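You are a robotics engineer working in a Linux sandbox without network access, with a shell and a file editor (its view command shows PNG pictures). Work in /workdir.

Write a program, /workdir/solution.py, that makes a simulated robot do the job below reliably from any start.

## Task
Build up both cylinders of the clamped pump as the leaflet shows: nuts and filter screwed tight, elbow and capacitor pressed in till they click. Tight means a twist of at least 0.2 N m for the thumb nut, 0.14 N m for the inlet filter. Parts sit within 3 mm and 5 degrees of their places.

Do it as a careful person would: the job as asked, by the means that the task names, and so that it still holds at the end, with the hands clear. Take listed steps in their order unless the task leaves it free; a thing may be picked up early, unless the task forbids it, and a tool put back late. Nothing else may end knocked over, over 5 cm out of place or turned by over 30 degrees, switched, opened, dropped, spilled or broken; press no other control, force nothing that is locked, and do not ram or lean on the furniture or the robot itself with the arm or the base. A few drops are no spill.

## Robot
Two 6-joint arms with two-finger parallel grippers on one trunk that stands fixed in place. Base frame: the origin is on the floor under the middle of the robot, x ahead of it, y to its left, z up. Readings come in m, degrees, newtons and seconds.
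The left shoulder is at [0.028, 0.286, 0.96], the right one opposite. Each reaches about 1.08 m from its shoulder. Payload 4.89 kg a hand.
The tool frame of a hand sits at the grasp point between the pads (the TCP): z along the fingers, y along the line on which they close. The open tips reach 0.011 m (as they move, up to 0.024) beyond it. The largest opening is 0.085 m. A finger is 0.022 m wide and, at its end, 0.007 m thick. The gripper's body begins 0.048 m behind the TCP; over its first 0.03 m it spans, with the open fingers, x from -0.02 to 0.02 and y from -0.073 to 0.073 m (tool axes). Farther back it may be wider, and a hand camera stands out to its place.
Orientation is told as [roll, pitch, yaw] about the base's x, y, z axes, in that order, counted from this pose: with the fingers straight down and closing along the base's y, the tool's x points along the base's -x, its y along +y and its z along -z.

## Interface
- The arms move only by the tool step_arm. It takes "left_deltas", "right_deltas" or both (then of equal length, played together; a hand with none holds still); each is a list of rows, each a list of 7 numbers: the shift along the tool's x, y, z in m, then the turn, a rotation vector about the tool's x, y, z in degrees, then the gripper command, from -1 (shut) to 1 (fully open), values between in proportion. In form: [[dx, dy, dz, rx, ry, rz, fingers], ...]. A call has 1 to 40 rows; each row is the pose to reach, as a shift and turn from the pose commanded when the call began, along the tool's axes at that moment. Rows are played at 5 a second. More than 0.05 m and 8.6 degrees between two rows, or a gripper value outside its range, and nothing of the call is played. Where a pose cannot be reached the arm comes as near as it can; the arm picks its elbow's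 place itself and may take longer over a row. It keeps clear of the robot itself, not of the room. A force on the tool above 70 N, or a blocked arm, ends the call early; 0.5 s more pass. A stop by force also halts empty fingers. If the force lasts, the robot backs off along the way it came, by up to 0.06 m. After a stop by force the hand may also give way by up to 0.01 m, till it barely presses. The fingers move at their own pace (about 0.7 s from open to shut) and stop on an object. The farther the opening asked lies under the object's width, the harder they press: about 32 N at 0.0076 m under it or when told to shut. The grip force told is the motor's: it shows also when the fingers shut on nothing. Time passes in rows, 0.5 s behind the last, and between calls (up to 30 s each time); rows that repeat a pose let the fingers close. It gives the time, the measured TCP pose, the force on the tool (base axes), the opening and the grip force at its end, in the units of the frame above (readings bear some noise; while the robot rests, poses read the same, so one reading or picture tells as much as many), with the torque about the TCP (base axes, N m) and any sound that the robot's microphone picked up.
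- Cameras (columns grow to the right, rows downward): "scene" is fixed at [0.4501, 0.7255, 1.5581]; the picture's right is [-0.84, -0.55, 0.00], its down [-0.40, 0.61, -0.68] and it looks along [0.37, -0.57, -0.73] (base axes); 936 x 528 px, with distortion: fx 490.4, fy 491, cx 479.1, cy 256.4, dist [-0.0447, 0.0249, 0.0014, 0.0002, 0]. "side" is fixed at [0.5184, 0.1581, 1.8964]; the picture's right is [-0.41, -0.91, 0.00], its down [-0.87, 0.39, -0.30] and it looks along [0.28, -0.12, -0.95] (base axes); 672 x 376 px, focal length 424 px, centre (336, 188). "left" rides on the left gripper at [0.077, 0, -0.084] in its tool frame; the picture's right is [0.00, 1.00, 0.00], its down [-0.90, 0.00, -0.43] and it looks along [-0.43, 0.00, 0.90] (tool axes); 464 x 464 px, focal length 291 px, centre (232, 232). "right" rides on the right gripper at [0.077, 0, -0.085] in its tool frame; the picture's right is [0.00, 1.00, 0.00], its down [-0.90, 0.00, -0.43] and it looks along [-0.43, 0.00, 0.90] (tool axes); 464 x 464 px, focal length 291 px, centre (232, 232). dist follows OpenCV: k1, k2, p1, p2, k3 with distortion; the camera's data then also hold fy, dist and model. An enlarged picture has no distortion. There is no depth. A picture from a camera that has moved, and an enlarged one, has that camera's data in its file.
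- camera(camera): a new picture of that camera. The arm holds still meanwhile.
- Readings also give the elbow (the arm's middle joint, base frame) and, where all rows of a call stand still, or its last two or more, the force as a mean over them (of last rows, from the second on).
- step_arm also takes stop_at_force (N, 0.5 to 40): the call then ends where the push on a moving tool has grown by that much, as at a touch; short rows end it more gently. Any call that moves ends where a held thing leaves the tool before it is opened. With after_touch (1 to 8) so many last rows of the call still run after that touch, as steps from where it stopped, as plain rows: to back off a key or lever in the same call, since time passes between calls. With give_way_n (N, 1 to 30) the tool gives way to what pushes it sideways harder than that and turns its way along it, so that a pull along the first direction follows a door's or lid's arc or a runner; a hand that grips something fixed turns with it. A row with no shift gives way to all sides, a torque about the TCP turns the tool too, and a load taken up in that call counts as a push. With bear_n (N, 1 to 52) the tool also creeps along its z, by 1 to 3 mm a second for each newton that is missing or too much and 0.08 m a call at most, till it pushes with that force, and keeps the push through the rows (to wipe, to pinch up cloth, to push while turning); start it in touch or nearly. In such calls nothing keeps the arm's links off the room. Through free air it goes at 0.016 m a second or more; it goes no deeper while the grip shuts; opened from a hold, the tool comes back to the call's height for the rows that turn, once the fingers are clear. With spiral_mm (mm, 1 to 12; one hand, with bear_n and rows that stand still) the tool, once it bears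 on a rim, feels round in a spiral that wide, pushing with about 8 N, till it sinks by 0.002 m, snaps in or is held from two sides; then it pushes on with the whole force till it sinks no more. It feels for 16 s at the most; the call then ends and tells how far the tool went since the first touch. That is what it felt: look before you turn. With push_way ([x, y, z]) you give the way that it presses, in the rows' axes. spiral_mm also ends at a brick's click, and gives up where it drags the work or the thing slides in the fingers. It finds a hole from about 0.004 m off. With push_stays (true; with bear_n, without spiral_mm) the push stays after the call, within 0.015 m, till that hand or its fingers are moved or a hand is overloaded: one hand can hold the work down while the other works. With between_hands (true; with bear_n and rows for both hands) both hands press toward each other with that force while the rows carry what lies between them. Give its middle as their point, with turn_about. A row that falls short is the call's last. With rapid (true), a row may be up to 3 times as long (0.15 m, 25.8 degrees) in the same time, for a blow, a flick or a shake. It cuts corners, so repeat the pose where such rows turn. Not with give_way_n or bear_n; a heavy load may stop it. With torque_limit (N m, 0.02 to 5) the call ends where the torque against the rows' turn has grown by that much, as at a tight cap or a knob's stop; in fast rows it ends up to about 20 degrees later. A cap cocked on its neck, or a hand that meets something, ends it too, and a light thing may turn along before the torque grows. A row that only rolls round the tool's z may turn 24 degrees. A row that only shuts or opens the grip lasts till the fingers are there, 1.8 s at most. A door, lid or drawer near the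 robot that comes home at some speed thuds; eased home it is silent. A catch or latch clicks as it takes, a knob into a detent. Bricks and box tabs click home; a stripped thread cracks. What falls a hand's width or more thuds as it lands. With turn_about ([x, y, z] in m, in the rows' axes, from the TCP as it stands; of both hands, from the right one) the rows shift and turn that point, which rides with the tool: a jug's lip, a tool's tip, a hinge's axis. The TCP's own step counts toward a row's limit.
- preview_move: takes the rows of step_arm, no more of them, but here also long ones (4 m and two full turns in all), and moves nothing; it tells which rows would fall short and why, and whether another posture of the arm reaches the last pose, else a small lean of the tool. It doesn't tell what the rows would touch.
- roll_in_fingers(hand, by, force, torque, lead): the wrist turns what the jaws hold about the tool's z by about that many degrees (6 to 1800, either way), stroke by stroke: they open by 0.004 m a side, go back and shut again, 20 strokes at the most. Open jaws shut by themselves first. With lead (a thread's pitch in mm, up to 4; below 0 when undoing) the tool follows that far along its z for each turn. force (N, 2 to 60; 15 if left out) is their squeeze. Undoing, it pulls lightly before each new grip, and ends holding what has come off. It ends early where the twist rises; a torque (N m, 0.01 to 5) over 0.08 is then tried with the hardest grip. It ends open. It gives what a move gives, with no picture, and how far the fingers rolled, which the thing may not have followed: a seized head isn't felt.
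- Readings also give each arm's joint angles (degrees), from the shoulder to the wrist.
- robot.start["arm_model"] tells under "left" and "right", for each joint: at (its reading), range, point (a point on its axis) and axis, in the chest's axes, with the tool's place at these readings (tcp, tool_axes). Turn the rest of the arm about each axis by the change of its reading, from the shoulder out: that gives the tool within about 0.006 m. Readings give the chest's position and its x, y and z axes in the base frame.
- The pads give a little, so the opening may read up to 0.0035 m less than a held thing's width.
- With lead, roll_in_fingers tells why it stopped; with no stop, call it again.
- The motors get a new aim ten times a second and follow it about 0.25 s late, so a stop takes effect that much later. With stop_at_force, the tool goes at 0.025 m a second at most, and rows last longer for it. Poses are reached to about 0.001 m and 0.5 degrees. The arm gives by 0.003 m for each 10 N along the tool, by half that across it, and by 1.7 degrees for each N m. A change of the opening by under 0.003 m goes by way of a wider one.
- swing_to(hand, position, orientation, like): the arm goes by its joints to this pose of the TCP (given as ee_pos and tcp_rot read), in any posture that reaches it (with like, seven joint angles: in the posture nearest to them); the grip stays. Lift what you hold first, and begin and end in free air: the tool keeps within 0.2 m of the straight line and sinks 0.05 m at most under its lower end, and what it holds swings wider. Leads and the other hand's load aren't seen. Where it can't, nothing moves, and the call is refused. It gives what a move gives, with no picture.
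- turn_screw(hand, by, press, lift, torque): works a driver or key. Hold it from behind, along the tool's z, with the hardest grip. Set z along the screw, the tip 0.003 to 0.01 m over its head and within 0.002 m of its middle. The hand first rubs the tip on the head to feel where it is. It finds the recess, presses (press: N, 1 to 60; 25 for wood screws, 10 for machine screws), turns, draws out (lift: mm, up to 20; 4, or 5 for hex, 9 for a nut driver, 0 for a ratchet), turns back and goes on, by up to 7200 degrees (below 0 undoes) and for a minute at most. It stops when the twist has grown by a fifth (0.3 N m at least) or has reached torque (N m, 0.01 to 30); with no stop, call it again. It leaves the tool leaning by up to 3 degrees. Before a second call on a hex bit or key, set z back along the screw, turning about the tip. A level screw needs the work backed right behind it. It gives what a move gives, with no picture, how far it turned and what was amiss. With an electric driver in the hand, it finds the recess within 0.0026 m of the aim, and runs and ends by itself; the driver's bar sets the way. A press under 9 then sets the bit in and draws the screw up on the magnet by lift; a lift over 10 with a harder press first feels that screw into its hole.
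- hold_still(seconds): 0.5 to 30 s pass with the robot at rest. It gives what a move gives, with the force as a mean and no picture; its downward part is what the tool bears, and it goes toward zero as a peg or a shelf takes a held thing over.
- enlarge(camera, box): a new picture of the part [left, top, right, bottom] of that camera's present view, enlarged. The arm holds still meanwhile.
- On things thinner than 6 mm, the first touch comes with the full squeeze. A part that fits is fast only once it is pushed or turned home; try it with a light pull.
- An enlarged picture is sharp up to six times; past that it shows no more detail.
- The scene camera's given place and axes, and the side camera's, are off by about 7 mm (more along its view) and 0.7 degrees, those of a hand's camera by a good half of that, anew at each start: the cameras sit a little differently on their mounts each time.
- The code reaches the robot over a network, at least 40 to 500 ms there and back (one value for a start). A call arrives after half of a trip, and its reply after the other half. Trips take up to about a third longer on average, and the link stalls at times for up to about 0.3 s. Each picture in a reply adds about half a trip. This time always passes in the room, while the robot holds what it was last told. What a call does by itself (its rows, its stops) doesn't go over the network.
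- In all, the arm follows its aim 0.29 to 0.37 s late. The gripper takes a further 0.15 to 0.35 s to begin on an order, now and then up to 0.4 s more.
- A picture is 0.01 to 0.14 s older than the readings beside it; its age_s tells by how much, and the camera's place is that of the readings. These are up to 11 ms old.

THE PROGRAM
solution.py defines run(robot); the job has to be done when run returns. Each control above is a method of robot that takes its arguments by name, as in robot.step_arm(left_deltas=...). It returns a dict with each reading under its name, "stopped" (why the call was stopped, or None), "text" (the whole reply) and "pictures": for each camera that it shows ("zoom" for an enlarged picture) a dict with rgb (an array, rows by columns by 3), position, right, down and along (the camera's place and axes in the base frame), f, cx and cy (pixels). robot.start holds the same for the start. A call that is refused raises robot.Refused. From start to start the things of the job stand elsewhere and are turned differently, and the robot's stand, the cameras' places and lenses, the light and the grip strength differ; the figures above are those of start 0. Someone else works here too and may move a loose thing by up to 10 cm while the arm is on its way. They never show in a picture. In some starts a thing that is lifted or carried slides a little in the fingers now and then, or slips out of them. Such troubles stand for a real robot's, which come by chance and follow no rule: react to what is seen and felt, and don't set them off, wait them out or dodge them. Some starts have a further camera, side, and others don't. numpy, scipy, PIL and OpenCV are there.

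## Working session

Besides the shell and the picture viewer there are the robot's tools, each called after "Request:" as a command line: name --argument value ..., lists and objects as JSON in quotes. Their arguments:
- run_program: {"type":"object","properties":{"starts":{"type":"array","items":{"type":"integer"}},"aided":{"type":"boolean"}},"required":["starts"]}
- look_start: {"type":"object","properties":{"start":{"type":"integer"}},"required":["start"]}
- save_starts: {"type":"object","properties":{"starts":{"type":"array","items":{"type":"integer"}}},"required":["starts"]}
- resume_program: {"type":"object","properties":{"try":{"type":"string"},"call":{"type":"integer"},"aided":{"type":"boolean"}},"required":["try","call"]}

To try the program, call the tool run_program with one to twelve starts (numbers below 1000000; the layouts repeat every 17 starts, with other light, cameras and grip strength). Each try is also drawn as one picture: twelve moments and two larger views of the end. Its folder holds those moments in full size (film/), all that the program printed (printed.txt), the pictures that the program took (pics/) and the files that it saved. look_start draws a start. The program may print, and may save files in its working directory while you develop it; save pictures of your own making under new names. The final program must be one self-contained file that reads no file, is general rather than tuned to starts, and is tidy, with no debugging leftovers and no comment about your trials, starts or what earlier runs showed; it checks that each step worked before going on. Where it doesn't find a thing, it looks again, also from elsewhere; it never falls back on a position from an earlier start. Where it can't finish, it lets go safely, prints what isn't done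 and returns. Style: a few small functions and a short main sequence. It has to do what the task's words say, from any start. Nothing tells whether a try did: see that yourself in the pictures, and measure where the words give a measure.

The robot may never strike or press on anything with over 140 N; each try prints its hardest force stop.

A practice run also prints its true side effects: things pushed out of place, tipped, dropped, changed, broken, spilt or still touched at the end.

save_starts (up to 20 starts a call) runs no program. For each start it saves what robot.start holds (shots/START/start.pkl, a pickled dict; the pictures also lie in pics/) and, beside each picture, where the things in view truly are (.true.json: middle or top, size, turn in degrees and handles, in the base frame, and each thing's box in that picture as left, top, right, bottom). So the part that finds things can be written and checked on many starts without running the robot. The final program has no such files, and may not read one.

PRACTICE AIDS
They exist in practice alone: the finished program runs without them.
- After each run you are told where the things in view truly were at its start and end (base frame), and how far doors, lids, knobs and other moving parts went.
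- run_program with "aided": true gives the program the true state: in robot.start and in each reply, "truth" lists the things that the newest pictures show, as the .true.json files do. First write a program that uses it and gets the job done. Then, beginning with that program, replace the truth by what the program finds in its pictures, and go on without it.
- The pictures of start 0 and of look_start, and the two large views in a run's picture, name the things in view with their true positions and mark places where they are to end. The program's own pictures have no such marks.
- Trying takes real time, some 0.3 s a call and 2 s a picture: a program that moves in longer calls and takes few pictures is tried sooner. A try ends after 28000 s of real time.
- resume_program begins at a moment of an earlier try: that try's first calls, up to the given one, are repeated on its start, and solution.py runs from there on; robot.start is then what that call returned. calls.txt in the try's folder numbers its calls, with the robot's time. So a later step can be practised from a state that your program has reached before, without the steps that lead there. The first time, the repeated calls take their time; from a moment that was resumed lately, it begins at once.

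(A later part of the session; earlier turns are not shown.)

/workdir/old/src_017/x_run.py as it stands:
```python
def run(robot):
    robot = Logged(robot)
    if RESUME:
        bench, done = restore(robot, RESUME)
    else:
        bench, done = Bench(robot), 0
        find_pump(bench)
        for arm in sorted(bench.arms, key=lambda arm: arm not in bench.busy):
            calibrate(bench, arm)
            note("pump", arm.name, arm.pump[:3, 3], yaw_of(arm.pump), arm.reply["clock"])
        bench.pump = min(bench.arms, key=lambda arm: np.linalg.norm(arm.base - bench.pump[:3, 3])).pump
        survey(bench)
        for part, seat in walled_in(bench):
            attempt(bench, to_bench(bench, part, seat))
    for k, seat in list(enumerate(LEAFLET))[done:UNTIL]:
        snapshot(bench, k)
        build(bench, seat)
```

View /workdir/tmp/v.png

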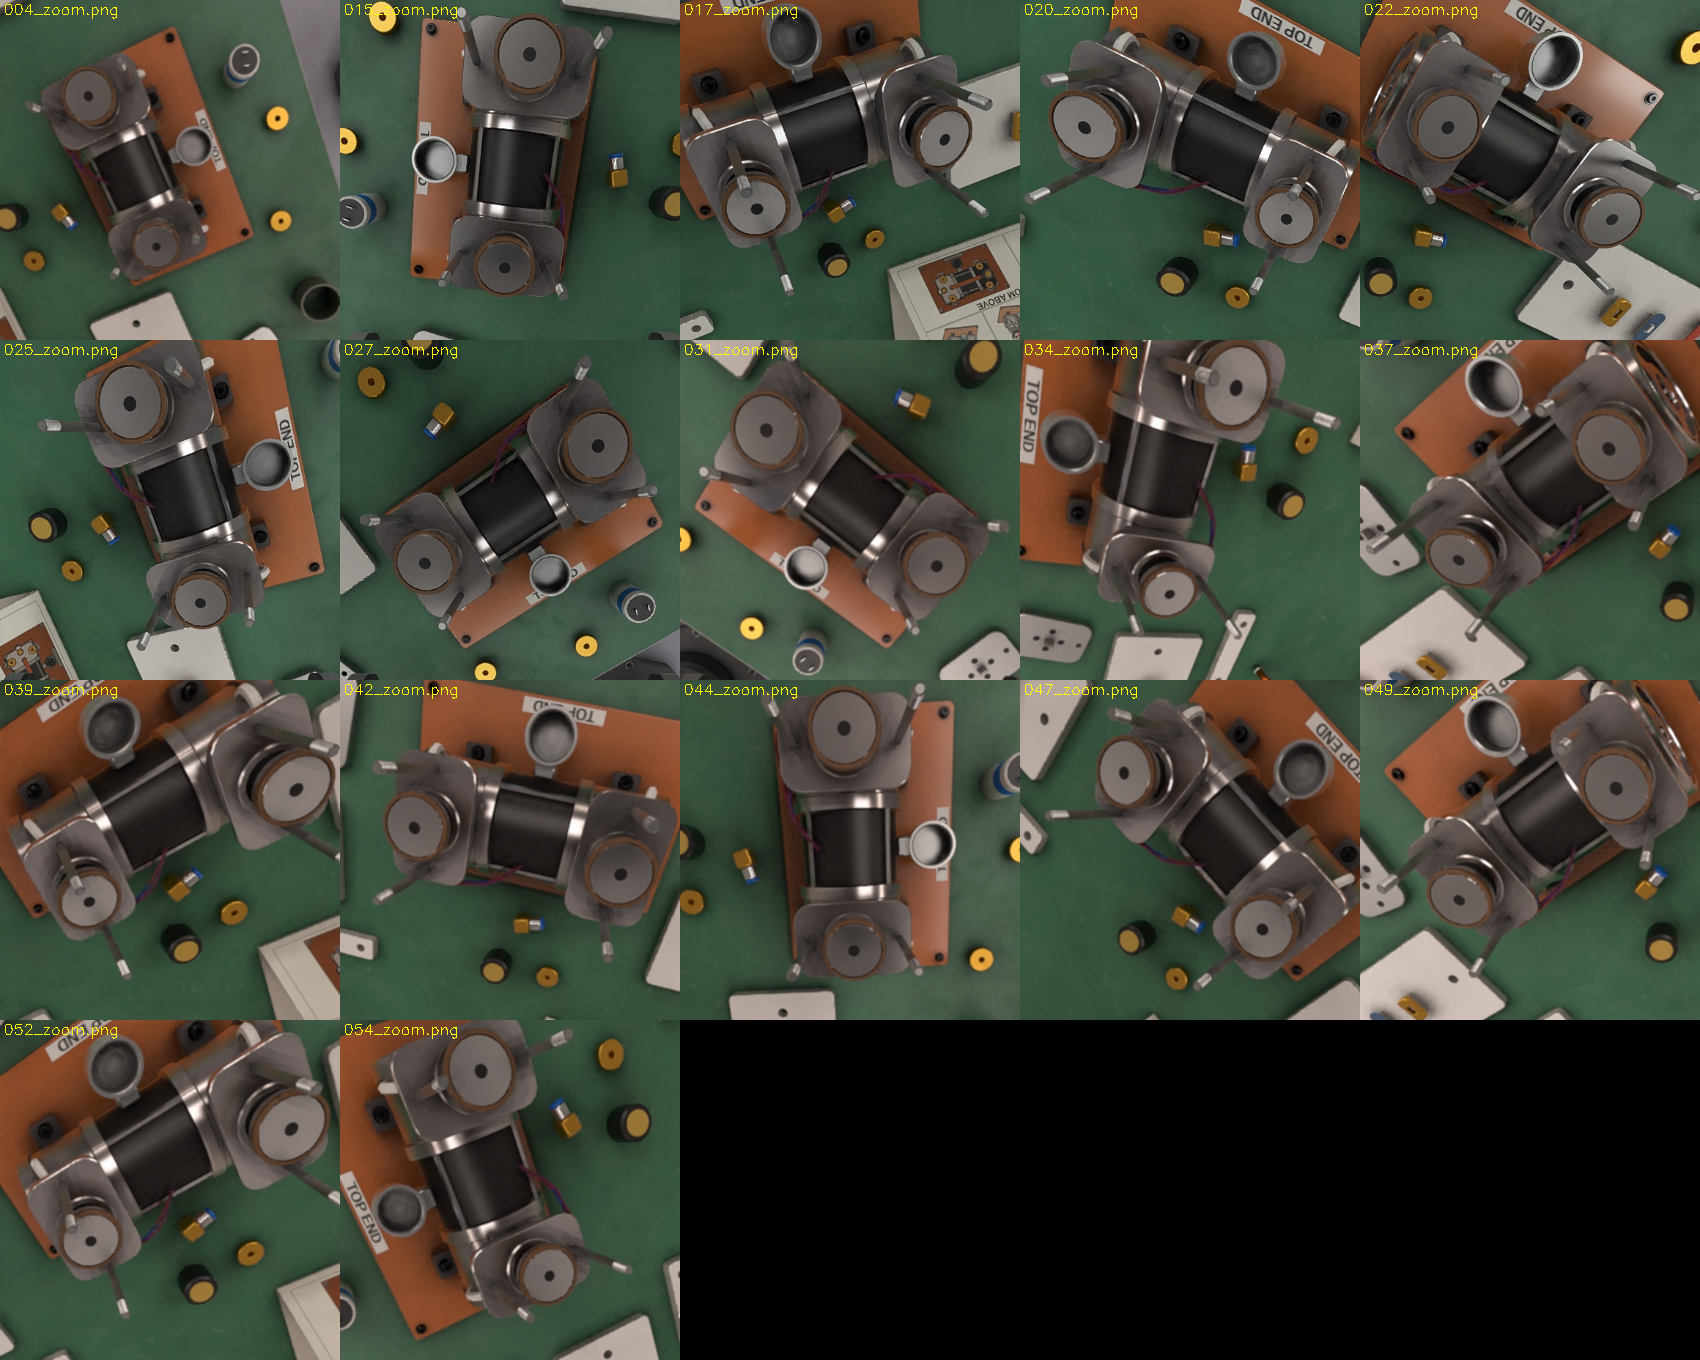

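View /workdir/runs/033_start175/film.png

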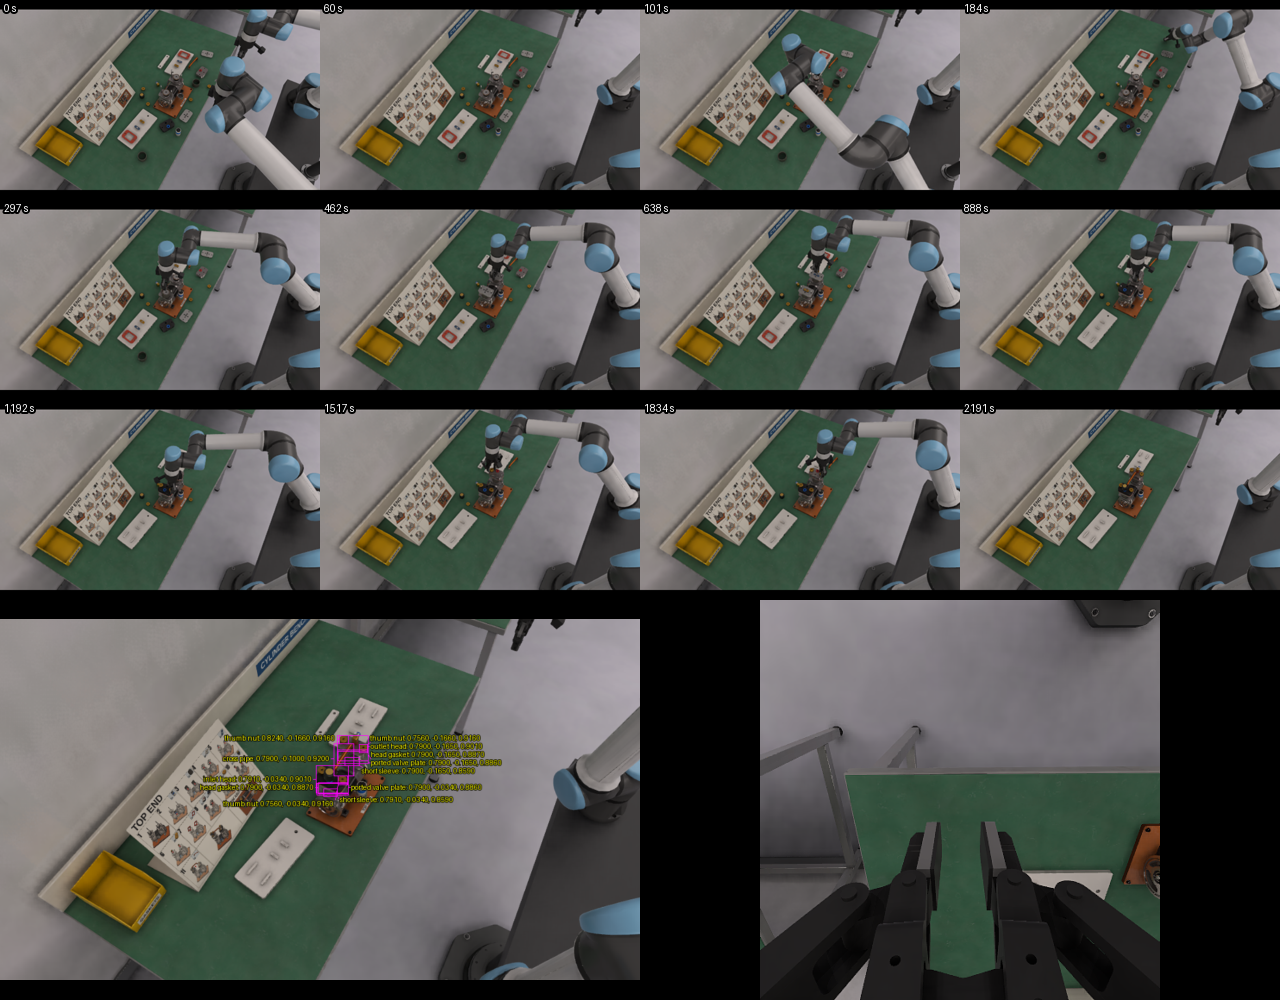

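```bash
cd /workdir && cat src/e_bench.py
```

```text
# ---------------------------------------------------------------- the bench

USUAL_BENCH = 0.72          # only where the search for the pump begins
PISTON = 151 * MM
CYLINDER = LEFT * MM
LEVEL = 0.3                 # at this height over the bench a hand clears everything on it


@dataclass(eq=False)
class Part:
    name: str
    frame: np.ndarray
    grade: float
    fitted: bool = False
    failed: tuple = ()          # the tool poses that did not get it from where it lies

    @property
    def stubborn(self):
        return len(self.failed) > 2


def size_of(name):
    width, length, height = KINDS[name].size
    return max(np.hypot(width, length * (KINDS[name].turns > 0)), height) / 2 * MM


def middle_of(name, frame):
    return carry(frame, UP * KINDS[name].size[2] / 2 * MM)


def lowest(name, frame):
    return carry(frame, np.vstack(KINDS[name].body))[:, 2].min()


def resting(name, place, turn, yaw=0):
    """The pose of a part that lies on a place, turned from upright and then about the vertical."""
    frame = pose(place) @ spun(yaw) @ pose(turn=turn)
    return raised(frame, place[2] - lowest(name, frame))


def solid(frame, width, length, height, round_=False, step=5):
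    """Points on the skin of a box or cylinder (sizes in mm)."""
    x, y, z = np.meshgrid(*(np.linspace(low, 1, int(size / step) + 2) for low, size in ((-1, width), (-1, length), (0, height))))
    outward = np.maximum(abs(x), abs(y))
    scale = outward / (np.hypot(x, y) + 1e-9) if round_ else 1
    points = np.stack([x * scale * width / 2, y * scale * length / 2, z * height], axis=-1)
    return carry(frame, points[(outward == 1) | (z % 1 == 0)] * MM)


def part_solid(name, frame, step=5):
    return solid(frame, *KINDS[name].size, KINDS[name].turns == 0, step)


def pump_solid(pump):
    pieces = [(-18, 0, 164, 248, 12, False), (0, 0, 130, 160, 32, False), (0, 0, 92, 216, 100, False), (-68, 0, 38, 38, 73, True)]
    for y in (LEFT, RIGHT):
        pieces += [(0, y, 86, 56, 122, False), (0, y, 42, 42, 151, True), (34, y, 6, 6, 197, True), (-34, y, 6, 6, 197, True)]
    return np.vstack([solid(pump @ pose((x * MM, y * MM, 0)), *sizes) for x, y, *sizes in pieces])


def gap(tree, balls):
    """How near these balls come to the points of a tree."""
    return np.min(tree.query(balls[:, :3], distance_upper_bound=0.08)[0] - balls[:, 3])


class Bench:
    """What is known of the room, and the arms that work in it."""

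    def __init__(self, robot):
        self.robot = robot
        self.arms = [Arm(robot, "left"), Arm(robot, "right")]
        self.busy = list(self.arms)
        self.pump = None
        self.parts = []
        self.scenery = self.bare = np.zeros((0, 3))

    @property
    def top(self):
        return USUAL_BENCH if self.pump is None else self.pump[2, 3]

    def park(self, but=None):
        for arm in [arm for arm in self.busy if arm is not but]:
            self.busy.remove(arm)
            self.hop(arm, pose(arm.base + (0.42, 0.2 * arm.side, 0.14)) @ DOWN)

    def travel(self, arm, goal):
        """Takes an arm to a pose over everything on the bench, with the other arm out of the way."""
        self.park(but=arm)
        self.busy = [arm]
        self.hop(arm, goal)

    def hop(self, arm, goal):
        ways = [self.above(arm, end) for end in (arm.aim, goal) if end[2, 3] < self.top + LEVEL]
        arm.go(*ways, goal)

    def above(self, arm, tool):
        return arm.drawn_in(raised(tool, self.top + LEVEL - tool[2, 3]))

    def loose(self, name):
        """The best sightings of a kind, as many as are not yet on the pump."""
        same = [part for part in self.parts if part.name == name]
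        return sorted((part for part in same if not part.fitted),
                      key=lambda part: -part.grade)[:KINDS[name].count - sum(part.fitted for part in same)]

    def known(self):
        return [part for part in self.parts if part.fitted] + [part for name in KINDS for part in self.loose(name)]

    def obstacles(self, but=None):
        others = [part for part in self.known() if part is not but]
        posts = [solid(part.frame, 5, 10, 25) for part in others if part.name == "plate"]
        return np.vstack([self.scenery, *posts, *(part_solid(part.name, part.frame) for part in others)])

    def nearer_arm(self, frame):
        return min(self.arms, key=lambda arm: apart(pose(arm.base), frame))

    def look_at(self, point, distance, half, unlike=()):
        """A view of a place, as steep as can be, past what is in the way, and from another side than these views."""
        things, options = cKDTree(self.obstacles()), []
        for arm, slant, bearing in product(self.arms, range(0, 61, 5), range(-180, 180, 45)):
            sight = arm.sight(point, slant, bearing)
            hidden = things.query(point - np.outer(np.arange(0.03, 0.25, 0.01), sight), distance_upper_bound=0.015)[0].min()
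            alike = sum(sight @ unit(point - view.camera[:3, 3]) > 0.87 for view in unlike)
            cost = slant + abs(bearing) / 50 + 12 * (arm not in self.busy) + 40 * max(0, 1 - hidden / 0.015) + 99 * alike
            options += [(cost, arm, sight)] * (slant > 0 or bearing == 0)
        for _, arm, sight in sorted(options, key=lambda option: option[0]):
            for more, spin in product((0, 0.07), (0, 50, -50, 100, -100, 150, -150)):
                tool = arm.facing(point, sight, distance + more, spin)
                balls = np.vstack(arm.balls(tool, WIDEST))
                if arm.reaches(tool) and gap(things, balls) > 0.03 and balls[:, 2].min() > self.top + 0.08:
                    self.travel(arm, tool)
                    return arm.look(point, half)
        raise Trouble("a place is out of sight")

    def on_pump(self, x, y, z=0.0):
        return carry(self.pump, (x, y, z))

    def in_pump(self, point):
        return np.all(abs(carry(np.linalg.inv(self.pump), point)) < (0.043, 0.105, 0.095))


def orange_places(pictures):
    """The middles of the largest orange patches at bench height, where the pump's base may be."""
    grid = np.stack(np.meshgrid(np.arange(0.1, 1.3, 0.01), np.arange(-1.1, 1.1, 0.01), USUAL_BENCH), -1)[:, :, 0]
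    votes = np.zeros(grid.shape[:2])
    for picture in pictures.values():
        view = View(picture, camera_of(picture))
        hue, saturation, _ = cv2.split(cv2.cvtColor(view.colours(grid) / 255, cv2.COLOR_RGB2HSV))
        votes += view.shows(grid) & (abs(hue - 22) < 9) & (saturation > 0.4)
    votes = ndimage.gaussian_filter(np.minimum(votes, 1.5), 8)
    peaks = (votes == ndimage.maximum_filter(votes, 25)) & (votes > 0.02)
    return grid[peaks][np.argsort(-votes[peaks])]


def piston_pair(view, centre, half):
    """The middles of both pistons, the left one as seen from the robot first, or None."""
    found = [fit([(view, PISTON_EDGES[0])], frame, (0.01, 0.01, 0.0001, 0.01, 0.01, 0.01), MM)[0][:3, 3]
             for mark, frame in sightings(view, PISTON_EDGES, pose(centre), half, 0, 4, rise=2 * MM) if mark > 0.4]
    for a in found:
        for b in found:
            if abs(np.linalg.norm(a - b) - 2 * CYLINDER) < 0.012 and np.cross(a, a - b)[2] > 0:
                return a, b
    return None


def pump_frame(left, right):
    return pose((left + right) / 2 - PISTON * UP) @ spun(np.degrees(np.arctan2(right[0] - left[0], left[1] - right[1])))


def find_pump(bench):
    views = []
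    for distance, place in product((0.33, 0.4), orange_places(bench.robot.start["pictures"])[:3]):
        views.append(bench.look_at(place + PISTON * UP, distance, 0.145, unlike=views))
        for rise in (0, 0.025, -0.025, 0.05, -0.05):
            pair = piston_pair(views[-1], place + (PISTON + rise) * UP, 0.15)
            if pair:
                bench.pump = pump_frame(*pair)
                return
    raise Trouble("the pump was not found")


def feel_height(bench):
    """Touches a piston with the finger tips, which tells the pump's height better than a picture does."""
    arm = bench.nearer_arm(bench.pump)
    tool = bench.pump @ pose((0, arm.side * CYLINDER, PISTON + tip_reach(0))) @ DOWN
    arm.opening = 0
    bench.travel(arm, raised(tool, 0.07))
    arm.settle(raised(tool, 0.02), 2 * MM)
    if not arm.move(raised(tool, -0.02), stride=0.001, stop_at_force=3):
        raise Trouble("the piston was not felt")
    note("touch", (arm.now - tool)[:3, 3] * 1e3)
    bench.pump = raised(bench.pump, (arm.now - tool)[2, 3] - 0.2 * MM)
    arm.go(raised(tool, 0.07))
    arm.opening = WIDEST


CALIBRATION_VIEWS = [(-110, 0.24, 0, 0), (-45, 0.26, 30, 0), (0, 0.33, 0, 0.13), (0, 0.33, 0, -0.13), (45, 0.24, 15, 0),
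                     (120, 0.24, 0, 0), (80, 0.3, 25, 0), (0, 0.33, 15, 0.1), (0, 0.33, 15, -0.1), (-80, 0.33, 20, 0)]


def calibrate(bench, arm):
    """Looks at the pistons from several sides, and solves for the camera's mount. Gives the pump's pose."""
    centre, seen = bench.on_pump(0, 0, PISTON), []
    pistons = np.array([[0, CYLINDER, PISTON], [0, -CYLINDER, PISTON]])

    def solved(guess):
        return arm.mount @ pose(guess[:3], guess[3:6]), bench.pump @ pose((*guess[6:8], 0), (0, 0, guess[8]))

    def misses(guess):
        mount, pump = solved(guess)
        sideways = [np.cross(carry(np.linalg.solve(tool @ mount, pump), pistons), rays) for tool, rays in seen]
        return np.r_[np.ravel(sideways) / MM, guess[:3] / 0.05, guess[3:6] / 5]

    for spin, distance, least_slant, aside in CALIBRATION_VIEWS:
        tools = (arm.facing(centre, arm.sight(centre, slant), distance + more, spin) @ pose((0, aside, 0))
                 for more in (0, 0.08, 0.16, 0.24) for slant in range(least_slant, 61, 5))
        tool = next(filter(arm.reaches, tools), None)
        if tool is None:
            continue
        bench.travel(arm, tool)
        view = arm.look(centre, 0.11)
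        keep(view, 'calibrate', tool=arm.now, hand=arm.name, pump=bench.pump, mount=arm.mount)
        pair = piston_pair(view, centre, 0.11)
        if pair:
            seen.append((arm.now, unit(carry(np.linalg.inv(view.camera), pair))))
        if len(seen) >= 6:
            result = least_squares(misses, np.zeros(9), loss="soft_l1", f_scale=0.2, x_scale="jac")
            note("calibrate", arm.name, len(seen), "rms", result.fun.std(), "max", abs(result.fun).max(), result.x * [1e3, 1e3, 1e3, 1, 1, 1, 1e3, 1e3, 1])
            if abs(result.fun).max() < 0.6 or len(seen) > 7:
                arm.mount, pump = solved(result.x)
                return pump
    raise Trouble(f"the {arm.name} camera could not be calibrated")
```

```bash
cd /workdir && cat src/d_arm.py && cat src/a_head.py
```

```text
# ---------------------------------------------------------------- the arms

class Trouble(Exception):
    """A step did not work out."""


WRIST, WRIST_LINK, ARM_OFFSET, STRETCH, FOLDED = 0.242, 0.1, 0.134, 0.806, 0.23
WIDEST = 0.085
SIGHT = np.array([0.0, -np.sin(np.radians(15)), np.cos(np.radians(15))])    # clear of the fingers in the picture


def tip_reach(opening):
    """How far the finger tips reach beyond the TCP."""
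    return 0.024 - 0.058 + np.sqrt(0.058 ** 2 - (opening / 2 - 0.0055) ** 2)


@lru_cache
def hand_balls(opening):
    """The fingers, and the rest of the hand, as balls in the tool's frame."""
    tip, side = tip_reach(opening) / MM, opening / 2 / MM
    fingers = [(x, way * (side + 3.5), tip - back, 4) for way in (-1, 1) for x in (-7.5, 0, 7.5) for back in range(4, 37, 8)]
    links = np.linspace((0, side + 12, tip - 47, 15), (0, side / 4 + 37, -68, 21), 3)
    body = [(0, 0, -68, 22), (0, 0, -135, 39), (0, 0, -165, 42), (0, 0, -195, 42), (80, 0, -94, 21), (50, 0, -108, 12)]
    body += [(26 * np.cos(angle), 26 * np.sin(angle), -108, 13) for angle in np.radians(range(0, 360, 30))]
    body += [(-49, y, z, 7) for y in (-12, 0, 12) for z in (-84, -97, -110)]
    return np.array(fingers) * MM, np.vstack([links, links * (1, -1, 1, 1), body]) * MM


def lean_and_spin(tool):
    """Splits a tool's orientation into its lean from straight down and its turn about the vertical."""
    axis = np.cross(-UP, tool[:3, 2])
    lean = unit(axis) * np.degrees(np.arctan2(np.linalg.norm(axis), -tool[2, 2]))
    return lean, yaw_of(pose(turn=-lean) @ tool @ DOWN)


class Arm:
    def __init__(self, robot, name):
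        self.robot, self.name = robot, name
        self.side = 1 if name == "left" else -1
        self.base = np.add(robot.start["chest position"], robot.start["arm_model"][name]["point"][0])
        self.sounds = []
        self.read(robot.start)
        self.aim = self.now
        self.opening = WIDEST
        picture = robot.start["pictures"][name]
        self.mount = np.linalg.solve(self.now, camera_of(picture))
        self.focal, self.size = picture["f"], picture["rgb"].shape[0]

    def read(self, reply):
        self.reply = reply
        self.sounds += re.findall(r"\w+", " ".join(re.findall(r"heard: (.*)", reply["text"])))
        self.now = pose(reply[self.name + "_ee_pos"])
        self.now[:3, :3] = Rotation.from_euler("xyz", reply[self.name + "_tcp_rot"], degrees=True).as_matrix()
        self.now = self.now @ DOWN
        self.gap = reply[self.name + "_finger_gap"]
        self.force = np.array(reply.get(self.name + "_mean force", reply[self.name + "_wrist_force"]))

    def joints(self, tool):
        """For a tool pose: the arm's pan, its sideways axis, and the two middles of its wrist."""
        wrist = tool[:3, 3] - WRIST * tool[:3, 2]
        x, y, _ = wrist - self.base
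        pan = np.arctan2(y, x) + self.side * np.arcsin(min(1.0, ARM_OFFSET / np.hypot(x, y)))
        sideways = np.array([-np.sin(pan), np.cos(pan), 0.0])
        return np.degrees(pan), sideways, wrist, wrist - WRIST_LINK * unit(np.cross(tool[:3, 2], sideways))

    def overreach(self, tool):
        _, sideways, _, inner = self.joints(tool)
        return np.linalg.norm(inner + self.side * ARM_OFFSET * sideways - self.base) - STRETCH

    def roll(self, tool):
        """The angle of the last joint."""
        _, _, wrist, inner = self.joints(tool)
        link = unit(wrist - inner)
        return np.degrees(np.arctan2(-tool[:3, 1] @ link, tool[:3, 1] @ np.cross(link, tool[:3, 2])))

    def reaches(self, tool):
        return self.overreach(tool) < 0 and abs(self.roll(tool)) < 172 and np.hypot(*(self.joints(tool)[3] - self.base)[:2]) > FOLDED

    def drawn_in(self, tool):
        """The pose, drawn toward the shoulder as far as it has to be."""
        while self.overreach(tool) > 0:
            tool = pose(unit((self.base - tool[:3, 3]) * (1, 1, 0)) * 0.005) @ tool
        return tool

    def balls(self, tool, opening):
        """The fingers, and the rest of the arm, as balls: rows of a middle and a radius."""
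        _, sideways, wrist, inner = self.joints(tool)
        joint = inner + self.side * ARM_OFFSET * sideways
        forearm = [joint + unit(self.base - joint) * way for way in np.arange(0.04, 0.25, 0.04)]
        links = np.vstack([np.linspace(wrist, 1.2 * inner - 0.2 * wrist, 5), np.linspace(inner, 1.15 * joint - 0.15 * inner, 6), forearm])
        fingers, body = (np.c_[carry(tool, balls[:, :3]), balls[:, 3]] for balls in hand_balls(opening))
        return fingers, np.vstack([body, np.c_[links, np.full(len(links), 0.044)]])

    def path(self, start, goal, stride):
        """Poses on the straight way, turning the way that the last joint allows."""
        ends = []
        for tool in (start, goal):
            lean, spin = lean_and_spin(tool)
            about = self.joints(tool)[0] + self.roll(tool)
            ends.append(np.r_[tool[:3, 3], lean, about + wrapped(spin - about)])
        change = ends[1] - ends[0]
        turn = np.linalg.norm(change[3:6]) + abs(change[6])
        count = int(max(np.linalg.norm(change[:3]) / stride, turn / 8)) + 1
        return [pose(at[:3], at[3:6]) @ spun(at[6]) @ DOWN for at in np.linspace(*ends, count + 1)[1:]]

    def play(self, poses, **options):
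        """Plays poses as rows. Gives why the robot stopped, or None."""
        for first in range(0, len(poses), 21):
            batch, start = poses[first:first + 21], self.aim
            fingers = 2 * self.opening / WIDEST - 1
            rows = [[*between(start, tool).tolist(), fingers] for tool in batch]
            self.read(self.robot.step_arm(**{self.name + "_deltas": rows}, **options))
            self.aim = self.commanded(start, batch[-1], options)
            if self.reply["stopped"]:
                return self.reply["stopped"]
        return None

    def commanded(self, start, goal, options):
        """The commanded pose after a call: the rows of the next one count from there."""
        way, miss = (goal - start)[:3, 3], between(goal, self.now)
        if self.reply["stopped"] and "stop_at_force" in options:
            return pose(unit(way) * ((self.now - goal)[:3, 3] @ unit(way))) @ goal
        if self.reply["stopped"] or "bear_n" in options or np.linalg.norm(miss[:3]) > 0.005:
            return self.now
        return goal @ pose(0.25 * miss[:3], 0.5 * miss[3:]) if np.linalg.norm(way) > 0.05 else goal

    def move(self, *goals, stride=0.045, **options):
        poses = []
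        for start, goal in zip((self.aim,) + goals, goals):
            poses += self.path(start, goal, stride)
        return self.play(poses, **options)

    def go(self, *goals, stride=0.045):
        """A move through free air."""
        for way in (goals, goals[-1:]):
            stopped = self.move(*way, stride=stride)
            if stopped:
                break
            if np.linalg.norm(between(goals[-1], self.now)[:3]) < 0.005:
                return
            note("not arrived", between(goals[-1], self.now))
        raise Trouble(f"the {self.name} arm did not arrive ({stopped})")

    def settle(self, goal, within):
        """A short move through free air, made again till the tool stands truly over the goal."""
        for _ in range(5):
            if self.move(goal, stride=0.01):
                raise Trouble(f"the {self.name} arm was stopped ({self.reply['stopped']})")
            miss = (self.now - goal)[:3, 3]
            self.aim = pose(miss) @ goal
            if np.linalg.norm(miss * (1, 1, 0.5)) < within:
                break

    def grip(self, opening):
        self.opening = min(opening, WIDEST)
        return self.play([self.aim])

    def holds_something(self):
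        self.play([self.aim] * 4)
        return self.gap > self.opening + 0.002

    def downward(self):
        return (-self.aim[2, :3]).tolist()

    def bear_down(self, force, rows, **options):
        return self.play([self.aim] * rows, bear_n=force, push_way=self.downward(), **options)

    def twist(self, **given):
        """Turns what the fingers hold, stroke by stroke. Gives how many turns they made, and the twist that stopped them."""
        self.read(self.robot.roll_in_fingers(hand=self.name, **given))
        self.aim, self.opening, why = self.now, self.gap, self.reply["stopped"] or ""
        turns = abs(float(re.search(r"fingers rolled: (-?[\d.]+)", self.reply["text"])[1])) / 360
        slipped = re.search(r"at about ([\d.]+) N m", why)
        return turns, float(slipped[1]) if slipped else given["torque"] * ("torque asked" in why)

    def look(self, point, half):
        """An enlarged view of the place within `half` of a point."""
        camera = self.now @ self.mount
        x, y, depth = carry(np.linalg.inv(camera), point)
        reach = float(np.clip(self.focal * half / depth, self.size / 12, self.size / 2 - 1))
        middle = np.clip(self.size / 2 + self.focal * np.array([x, y]) / depth, reach, self.size - reach)
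        box = np.r_[middle - reach, middle + reach].tolist()
        return View(self.robot.enlarge(camera=self.name, box=box)["pictures"]["zoom"], camera)

    def sight(self, point, slant, bearing=0):
        """A line of sight to a point. At a bearing of 0 it slants away from the shoulder."""
        outward = carry(spun(bearing), unit((point - self.base) * (1, 1, 0)))
        return outward * np.sin(np.radians(slant)) - UP * np.cos(np.radians(slant))

    def facing(self, point, sight, distance, spin):
        """The tool pose from which the camera sees a point along this line."""
        x, y, _ = point - self.base
        tool = spun(np.degrees(np.arctan2(y, x)) + spin) @ DOWN
        tool[:3, :3] = Rotation.align_vectors(sight, (tool @ self.mount)[:3, :3] @ SIGHT)[0].as_matrix() @ tool[:3, :3]
        return pose(point - distance * sight - (tool @ self.mount)[:3, 3]) @ tool


"""Builds up both cylinders of the clamped pump, in the order of the leaflet.

Poses are 4x4 matrices and lengths are metres, but the drawings of the parts are in mm.
A part's frame has its origin under its middle, z up, and x along the line on which it is gripped.
The pump's frame lies on the bench under its middle, with x to its back and y to its left.
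"""
import re
from contextlib import suppress
from dataclasses import dataclass, replace
from functools import lru_cache
from itertools import chain, product

import cv2
import numpy as np
from scipy import fft, ndimage
from scipy.optimize import least_squares
from scipy.spatial import ConvexHull, cKDTree
from scipy.spatial.distance import cdist
from scipy.spatial.transform import Rotation

MM = 0.001
UP = np.array([0.0, 0.0, 1.0])
DOWN = np.diag([-1.0, 1.0, -1.0, 1.0])       # the tool with its fingers straight down


# ---------------------------------------------------------------- poses

def pose(place=(0, 0, 0), turn=(0, 0, 0)):
    """A pose from a place and a rotation vector in degrees."""
    matrix = np.eye(4)
    matrix[:3, :3] = Rotation.from_rotvec(turn, degrees=True).as_matrix()
    matrix[:3, 3] = place
    return matrix


def spun(yaw):
    return pose(turn=(0, 0, yaw))


def raised(frame, height):
    return pose(UP * height) @ frame


def turned(frame, yaw):
    """The pose, turned about the vertical through its origin."""
    return pose(frame[:3, 3]) @ spun(yaw) @ pose(-frame[:3, 3]) @ frame


def between(a, b):
    """The shift and the rotation vector (degrees) that lead from pose a to b, in a's axes."""
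    step = np.linalg.solve(a, b)
    return np.r_[step[:3, 3], Rotation.from_matrix(step[:3, :3]).as_rotvec(degrees=True)]


def carry(frame, points):
    return np.asarray(points) @ frame[:3, :3].T + frame[:3, 3]


def unit(vectors):
    return vectors / (np.linalg.norm(vectors, axis=-1, keepdims=True) + 1e-12)


def yaw_of(frame):
    return np.degrees(np.arctan2(frame[1, 0], frame[0, 0]))


def tilt_of(frame):
    return np.degrees(np.arccos(np.clip(frame[2, 2], -1, 1)))


def wrapped(angle):
    return (angle + 180) % 360 - 180


def close_to(a, b, shift, turn):
    """Whether two poses differ by less than this many mm and degrees."""
    change = between(a, b)
    return np.linalg.norm(change[:3]) < shift * MM and np.linalg.norm(change[3:]) < turn


def apart(a, b):
    """The level distance of two poses."""
    return np.linalg.norm(a[:2, 3] - b[:2, 3])
```

```bash
cd /workdir && cat src/c_vision.py; cat pm.py; ls runs/033_start180/ runs/033_start180/pics | head -80; cat runs/033_start180/pics/031_zoom.json
```

```text
# ---------------------------------------------------------------- seeing

class View:
    """A picture with its camera's pose (axes: right, down, along)."""

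    def __init__(self, picture, camera):
        self.camera, self.focal = camera, picture["f"]
        self.middle = np.array([picture["cx"], picture["cy"]]) - 0.5
        self.rgb = picture["rgb"]
        self.smooth = cv2.GaussianBlur(self.rgb.astype(np.float32), (0, 0), 0.6)

    def pixels(self, points):
        local = carry(np.linalg.inv(self.camera), points)
        return self.middle + self.focal * local[..., :2] / np.maximum(local[..., 2:], 1e-6)

    def shows(self, points):
        pixels = self.pixels(points)
        return np.all((pixels > 2) & (pixels < np.array(self.rgb.shape[1::-1]) - 3), axis=-1)

    def grain(self, point):
        """The size of a pixel at this point."""
        return (point - self.camera[:3, 3]) @ self.camera[:3, 2] / self.focal

    def colours(self, points, blur=0.0):
        image = cv2.GaussianBlur(self.smooth, (0, 0), blur) if blur else self.smooth
        return cv2.remap(image, self.pixels(points).astype(np.float32), None, cv2.INTER_LINEAR,
                         borderMode=cv2.BORDER_REPLICATE)

    def cast(self, points, z):
        """Where the rays through these points meet the height z."""
        eye = self.camera[:3, 3]
        return eye + (points - eye) * (z - eye[2]) / (points[..., 2:] - eye[2])


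def camera_of(picture):
    frame = pose(picture["position"])
    frame[:3, :3] = Rotation.from_matrix(np.c_[picture["right"], picture["down"], picture["along"]]).as_matrix()
    return frame


def outline(view, edge, frame):
    points, across = edge.seen_from(np.linalg.solve(frame, view.camera)[:3, 3])
    return carry(frame, points), across @ frame[:3, :3].T


def edges_of(name, frame, view):
    """The edges that a part shows in a view."""
    kind, facing = KINDS[name], unit(np.linalg.solve(frame, view.camera)[:3, 3])[2]
    if facing > 0.45 or not kind.side:
        return kind.top
    return [*kind.side, *(kind.above if facing > 0.05 else kind.below if facing < -0.5 else ())]


def find_edge(view, edge, frame, reach):
    """Looks across an edge for the step in its tint. Gives the points, the directions,
    how far out the step lies, and how clear it is (0 to 1)."""
    points, across = outline(view, edge, frame)
    step = max(view.grain(frame[:3, 3]) / 2, reach / 20)
    count = int(np.ceil(reach / step)) + 3
    offsets = np.arange(-count, count + 1) * step
    colours = view.colours(points[:, None] + across[:, None] * offsets[:, None])
    colours /= colours.mean(axis=(1, 2), keepdims=True) + 20
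    change = colours[:, :-4] + colours[:, 1:-3] - colours[:, 3:-1] - colours[:, 4:]
    slope = np.sqrt(np.mean(change ** 2, axis=2)) if edge.tint is ANY else change @ np.array(edge.tint)
    offsets = offsets[2:-2]
    peak = (slope[:, 1:-1] >= slope[:, :-2]) & (slope[:, 1:-1] > slope[:, 2:])
    best = 1 + np.argmax(peak * slope[:, 1:-1] / (1 + (offsets[1:-1] / reach) ** 2), axis=1)
    rows = np.arange(len(points))
    before, at, after = (slope[rows, best + k] for k in (-1, 0, 1))
    shift = offsets[best] + step * np.clip((after - before) / (2 * (2 * at - before - after) + 1e-9), -0.5, 0.5)
    clear = np.clip((at - 0.04) / 0.1, 0, 1) * peak[rows, best - 1] * view.shows(points)
    return points, across, shift, clear


def shares(sights, frame, within):
    """For pairs of a view and an edge, the share of the edge that is seen where it belongs."""
    found = [find_edge(view, edge, frame, 2 * within) for view, edge in sights]
    return np.array([np.mean(clear * (abs(shift) < within)) for _, _, shift, clear in found])


def fit(sights, start, play, reach, axes=np.eye(4), fine=0.4 * MM):
    """Fits a thing's pose to pairs of a view and an edge. `play` tells how far it may lie from the start,
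    as three lengths and three angles in these axes. Gives the pose and the share of each edge that is seen."""
    frame, fine = start, max(fine, 1.2 * sights[0][0].grain(start[:3, 3]))
    turn = np.kron(np.eye(2), axes[:3, :3].T @ start[:3, :3]) / np.array(play)[:, None]
    stiffness = turn.T @ turn
    for span in np.r_[np.geomspace(max(reach, fine), fine, 6), fine]:
        found = [find_edge(view, edge, frame, span) for view, edge in sights]
        points, across, shift, clear = map(np.concatenate, zip(*found))
        local, normal = carry(np.linalg.inv(frame), points), across @ frame[:3, :3]
        slopes = np.c_[normal, np.radians(np.cross(local, normal))]
        change, pull = np.zeros(6), stiffness @ between(start, frame)
        for _ in range(4):
            weights = clear / (1 + ((shift - slopes @ change) / (0.3 * span)) ** 2) / span ** 2
            change = np.linalg.solve(slopes.T @ (slopes * weights[:, None]) + stiffness, slopes.T @ (weights * shift) - pull)
        frame = frame @ pose(change[:3], change[3:])
    return frame, shares(sights, frame, fine)


def grade(seen):
    return (seen.mean() + seen.min()) / 2


def mark_of(sighting):
    return sighting[0]


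def slope_field(image, shade, tint):
    """The directions in which a tint falls off, as complex numbers; with any change of colour, their squares."""
    rows, columns = np.gradient(image if tint is ANY else image @ np.float32(tint)[:, None], axis=(0, 1))
    power = 2 if tint is ANY else 1
    field = np.mean((-columns - 1j * rows) ** power, axis=2)
    strength = abs(field) ** (1 / power) / shade
    return field / (abs(field) + 1e-9) * strength / (strength + 0.05), power


def search(view, edges, frame, half, turns, most):
    """Slides a thing's edges over a level square round this pose of it, and turns them about the vertical.
    Gives the likeliest places as (score, pose), and the size of the steps."""
    shape = [outline(view, edge, frame)[0] for edge in edges]
    centre, top = frame[:3, 3], np.median(shape[0][:, 2])
    size = np.linalg.norm(np.vstack(shape)[:, :2] - centre[:2], axis=1).max()
    cell = max(size / 14, half / 125, 1 * MM)
    count = fft.next_fast_len(int(2 * half / cell))
    ticks = (np.arange(count) - count // 2) * cell
    grid = np.stack(np.meshgrid(centre[0] + ticks, centre[1] + ticks, top), axis=-1)[:, :, 0]
    image = view.colours(grid, blur=0.55 * cell / view.grain(centre))
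    shade = (cv2.blur(image.mean(axis=2), (5, 5)) + 20) / np.maximum(view.shows(grid), 1e-3)
    fields, powers = zip(*(slope_field(image, shade, edge.tint) for edge in edges))
    spectra = fft.fft2(np.complex64(fields))
    poses = [turned(frame, yaw) for yaw in (np.arange(0, turns, np.degrees(1.6 * cell / size)) if turns else [0])]
    scores = []
    for trial in poses:
        kernels = np.zeros_like(spectra)
        for kernel, edge, power in zip(kernels, edges, powers):
            points, across = outline(view, edge, trial)
            points, beyond = view.cast(points, top), view.cast(points + MM * across, top)
            cells = np.round((centre - points)[:, :2] / cell).astype(int) % count
            np.add.at(kernel, (cells[:, 1], cells[:, 0]), (unit(beyond - points) @ (1, -1j, 0)) ** power / len(points))
        scores.append(fft.ifft2((fft.fft2(kernels) * spectra).mean(axis=0)).real)
    best, turn = np.max(scores, axis=0), np.argmax(scores, axis=0)
    rows, columns = np.nonzero((best == ndimage.maximum_filter(best, 9)) & (best > 0.15))
    order = np.argsort(-best[rows, columns])[:most]
    return [(best[r, c], pose((ticks[c], ticks[r], 0)) @ poses[turn[r, c]]) for r, c in zip(rows[order], columns[order])], cell


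def sightings(view, edges, frame, half, turns, most, rise=0.1 * MM):
    """The things with these edges that rest as in this pose and near it, as (grade, pose), the best first."""
    starts, cell = search(view, edges[:2], frame, half, turns, most)
    play = (0.01, 0.01, rise, 0.01, 0.01, 10)
    fits = [fit([(view, edge) for edge in edges], start, play, 2 * cell) for _, start in starts]
    return sorted(((grade(seen), frame) for frame, seen in fits), key=mark_of, reverse=True)
from tv import *
import glob
g=load_src('a_head.py','b_shapes.py','c_vision.py','d_arm.py','e_bench.py','f_survey.py','g_plan.py','h_hands.py')
g['note']=g['keep']=g['near_truth']=lambda *a,**k:None
globals().update({k:v for k,v in g.items() if not k.startswith('__')})
np.set_printoptions(suppress=True,linewidth=200,precision=2)
class B:
    top=0.72
    def known(s): return []
K=KINDS['pipe']
def pieces(r=5.75,bar=34.25,bend=14,leg=51.5,c0=10,c1=14,cr=7.3,sr=5,n=3):
    hoops=[carry(pose(np.array([0,leg-bend,bar-bend])*MM,(-a,0,0)),tube(r,0,0,bend)) for a in np.linspace(0,90,n+1)]
    end=[np.vstack(p) for p in zip(hoops,hoops[1:])]+[drum(r,c1,bar-bend,at=(0,leg))]
    feet=[drum(cr,c0,c1,at=(0,leg)),drum(sr,0,c0,at=(0,leg))]
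    m=lambda L:L+[p*(1,-1,1) for p in L]
    return [tube(r,bend-leg,leg-bend,bar)]+m(end),m(feet)

def one(f): return load_views(g,f.split('/')[-3],f.split('/')[-1][:-4])[0]
L,T,H=pickle.load(open('tmp/pipe.pkl','rb'))
lies=[([one(x) for x in fs],f) for fs,f in L]; tops=[(one(x),f) for x,f in T]; hands=[(one(x),f,t) for x,f,t in H]
runs/033_start180/:
calls.txt
film
film.png
pics
printed.txt
solution.py

runs/033_start180/pics:
000_left.json
000_left.png
000_right.json
000_right.png
000_scene.json
000_scene.png
000_side.json
000_side.png
004_zoom.json
004_zoom.png
015_zoom.json
015_zoom.png
017_zoom.json
017_zoom.png
020_zoom.json
020_zoom.png
022_zoom.json
022_zoom.png
025_zoom.json
025_zoom.png
027_zoom.json
027_zoom.png
031_zoom.json
031_zoom.png
034_zoom.json
034_zoom.png
037_zoom.json
037_zoom.png
039_zoom.json
039_zoom.png
042_zoom.json
042_zoom.png
044_zoom.json
044_zoom.png
047_zoom.json
047_zoom.png
049_zoom.json
049_zoom.png
052_zoom.json
052_zoom.png
054_zoom.json
054_zoom.png
{"position": [0.7876, -0.052, 1.1065], "right": [0.6037, -0.7972, -0.004], "down": [-0.7699, -0.5842, 0.257], "along": [-0.2072, -0.152, -0.9664], "f": 481.4, "cx": 228.3, "cy": 355.7, "age_s": 0.022}
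```

```bash
cd /workdir && cat runs/033_start180/printed.txt; cut -c1-200 runs/033_start180/calls.txt | head -70
```

```text
the left camera could not be calibrated; not put on: capacitor, sleeve, sleeve, plate, plate, reed, reed, keeper, keeper, gasket, gasket, inlet head, outlet head, nut, nut, nut, nut, elbow, filter, pipe
1 2.6 s step_arm
2 5.8 s step_arm
3 5.9 s enlarge
4 9.9 s step_arm
5 13.9 s step_arm
6 15.8 s step_arm
7 20.9 s step_arm
8 22.7 s step_arm
9 23.9 s step_arm
10 27.7 s step_arm
11 27.9 s enlarge
12 31.2 s step_arm
13 31.3 s enlarge
14 33.9 s step_arm
15 34.0 s enlarge
16 36.4 s step_arm
17 36.5 s enlarge
18 39.0 s step_arm
19 39.1 s enlarge
20 42.2 s step_arm
21 42.4 s enlarge
22 47.7 s step_arm
23 52.7 s step_arm
24 52.8 s enlarge
25 56.4 s step_arm
26 56.5 s enlarge
27 58.8 s step_arm
28 59.0 s enlarge
29 61.2 s step_arm
30 61.4 s enlarge
31 64.0 s step_arm
32 64.2 s enlarge
33 67.5 s step_arm
34 67.7 s enlarge
35 70.4 s step_arm
36 70.5 s enlarge
37 73.8 s step_arm
38 74.0 s enlarge
39 75.9 s step_arm
40 76.0 s enlarge
41 79.4 s step_arm
42 79.5 s enlarge
43 83.9 s step_arm
```

```bash
cd /workdir && cat src/x_run.py && grep -n "PISTON_EDGES" -B2 -A6 src/b_shapes.py | head -60; cat tv.py | head -60
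```

```text
def prepare(bench):
    """Finds the pump and the parts, and moves aside those that the growing pump would wall in."""
    find_pump(bench)
    feel_height(bench)
    nearer = bench.nearer_arm(bench.pump)
    bench.pump = {arm: calibrate(bench, arm) for arm in sorted(bench.arms, key=lambda arm: arm is not nearer)}[nearer]
    note("pump", bench.pump[:3, 3], yaw_of(bench.pump))
    survey(bench)
    note("known", len(bench.known()))
    snapshot(bench, 99)
    for part, seat in walled_in(bench):
        move_aside(bench, part, seat)


def run(robot):
    robot = Logged(robot)
    bench, done = restore(robot, RESUME) if RESUME else (Bench(robot), 0)
    try:
        if not RESUME:
            prepare(bench)
        for seat in LEAFLET[done:UNTIL]:
            snapshot(bench, done)
            build(bench, seat)
            done += 1
    except (Trouble, robot.Refused) as trouble:
        print(f"{trouble}; not put on: {', '.join(seat.name for seat in LEAFLET[done:])}")
        note("GAVE UP", trouble)
    with suppress(Trouble, robot.Refused):
        bench.park()
    note("END", done, bench.arms[0].reply["clock"], bench.arms[1].reply["clock"])
154-COLLAR = Silhouette(ELBOW[2:], BLUE)
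155-REED_SLOT = oblong(6, 11, 0.5, 1, ANY, wall=-MM)
156:PISTON_EDGES = [ring(3.8, 0, DARK), ring(21, -1, BRASS, wall=4 * MM), ring(18.6, -0.5, BLUE)]
157-
158-
159-def head_kind(boss):
160-    return Kind(1, (56, 86, 26), 360, HEAD, [Grip(56, 5)],
161-                top=[oblong(56, 86, 14, 22, NOT_GREEN, wall=22 * MM), ring(9.5, 26, boss, at=((-14, 0),), wall=4 * MM),
162-                     ring(5.4, 22, DARK, at=((14, 0),)), stud_holes(22)],
import numpy as np, cv2, pickle, sys, time, importlib.util
def load_src(*names):
    g={}
    exec(''.join(open('/workdir/src/'+n).read() for n in names), g); return g
def draw(g, view, items, scale=1):
    im=cv2.resize(view.rgb,None,fx=scale,fy=scale,interpolation=cv2.INTER_CUBIC)
    for label,edges,frame in items:
        for e in edges:
            pts,_=g['outline'](view,e,frame)
            for u in (view.pixels(pts)+0.5)*scale-0.5: cv2.circle(im,(int(u[0]*16),int(u[1]*16)),14,(255,0,255),-1,cv2.LINE_AA,4)
        u=view.pixels(frame[:3,3])*scale
        if label: cv2.putText(im,label,(int(np.clip(u[0]-60,0,im.shape[1]-200)),int(np.clip(u[1]-20,12,im.shape[0]-5))),0,0.45,(255,255,0),1,cv2.LINE_AA)
    return im
def tile(ims,cols,out,scale=1):
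    ims=list(ims)
    while len(ims)%cols: ims.append(ims[0]*0)
    ims=[cv2.resize(i,(464,464)) if i.shape[:2]!=(464,464) else i for i in ims]
    im=np.vstack([np.hstack(ims[i:i+cols]) for i in range(0,len(ims),cols)])[...,::-1]
    if scale!=1: im=cv2.resize(im,None,fx=scale,fy=scale,interpolation=cv2.INTER_AREA)
    cv2.imwrite(out,im)
def load_views(g, run, tag=''):
    import glob
    out=[]
    for f in sorted(glob.glob(f'/workdir/runs/{run}/views/*{tag}*.pkl')):
        d=pickle.load(open(f,'rb'))
        rgb=cv2.imdecode(d['png'],1)
        v=g['View'](dict(rgb=rgb,f=d['f'],cx=d['middle'][0]+0.5,cy=d['middle'][1]+0.5),d['camera'])
        v.info=d; v.file=f
        out.append(v)
    return out
RUNS={0:'008_start0',1:'008_start1',2:'008_start2',3:'008_start3',5:'008_start5',4:'009_start4',**{k:f'009_start{k}' for k in (6,7,8,9,10)},**{k:f'010_start{k}' for k in range(11,17)}}
```

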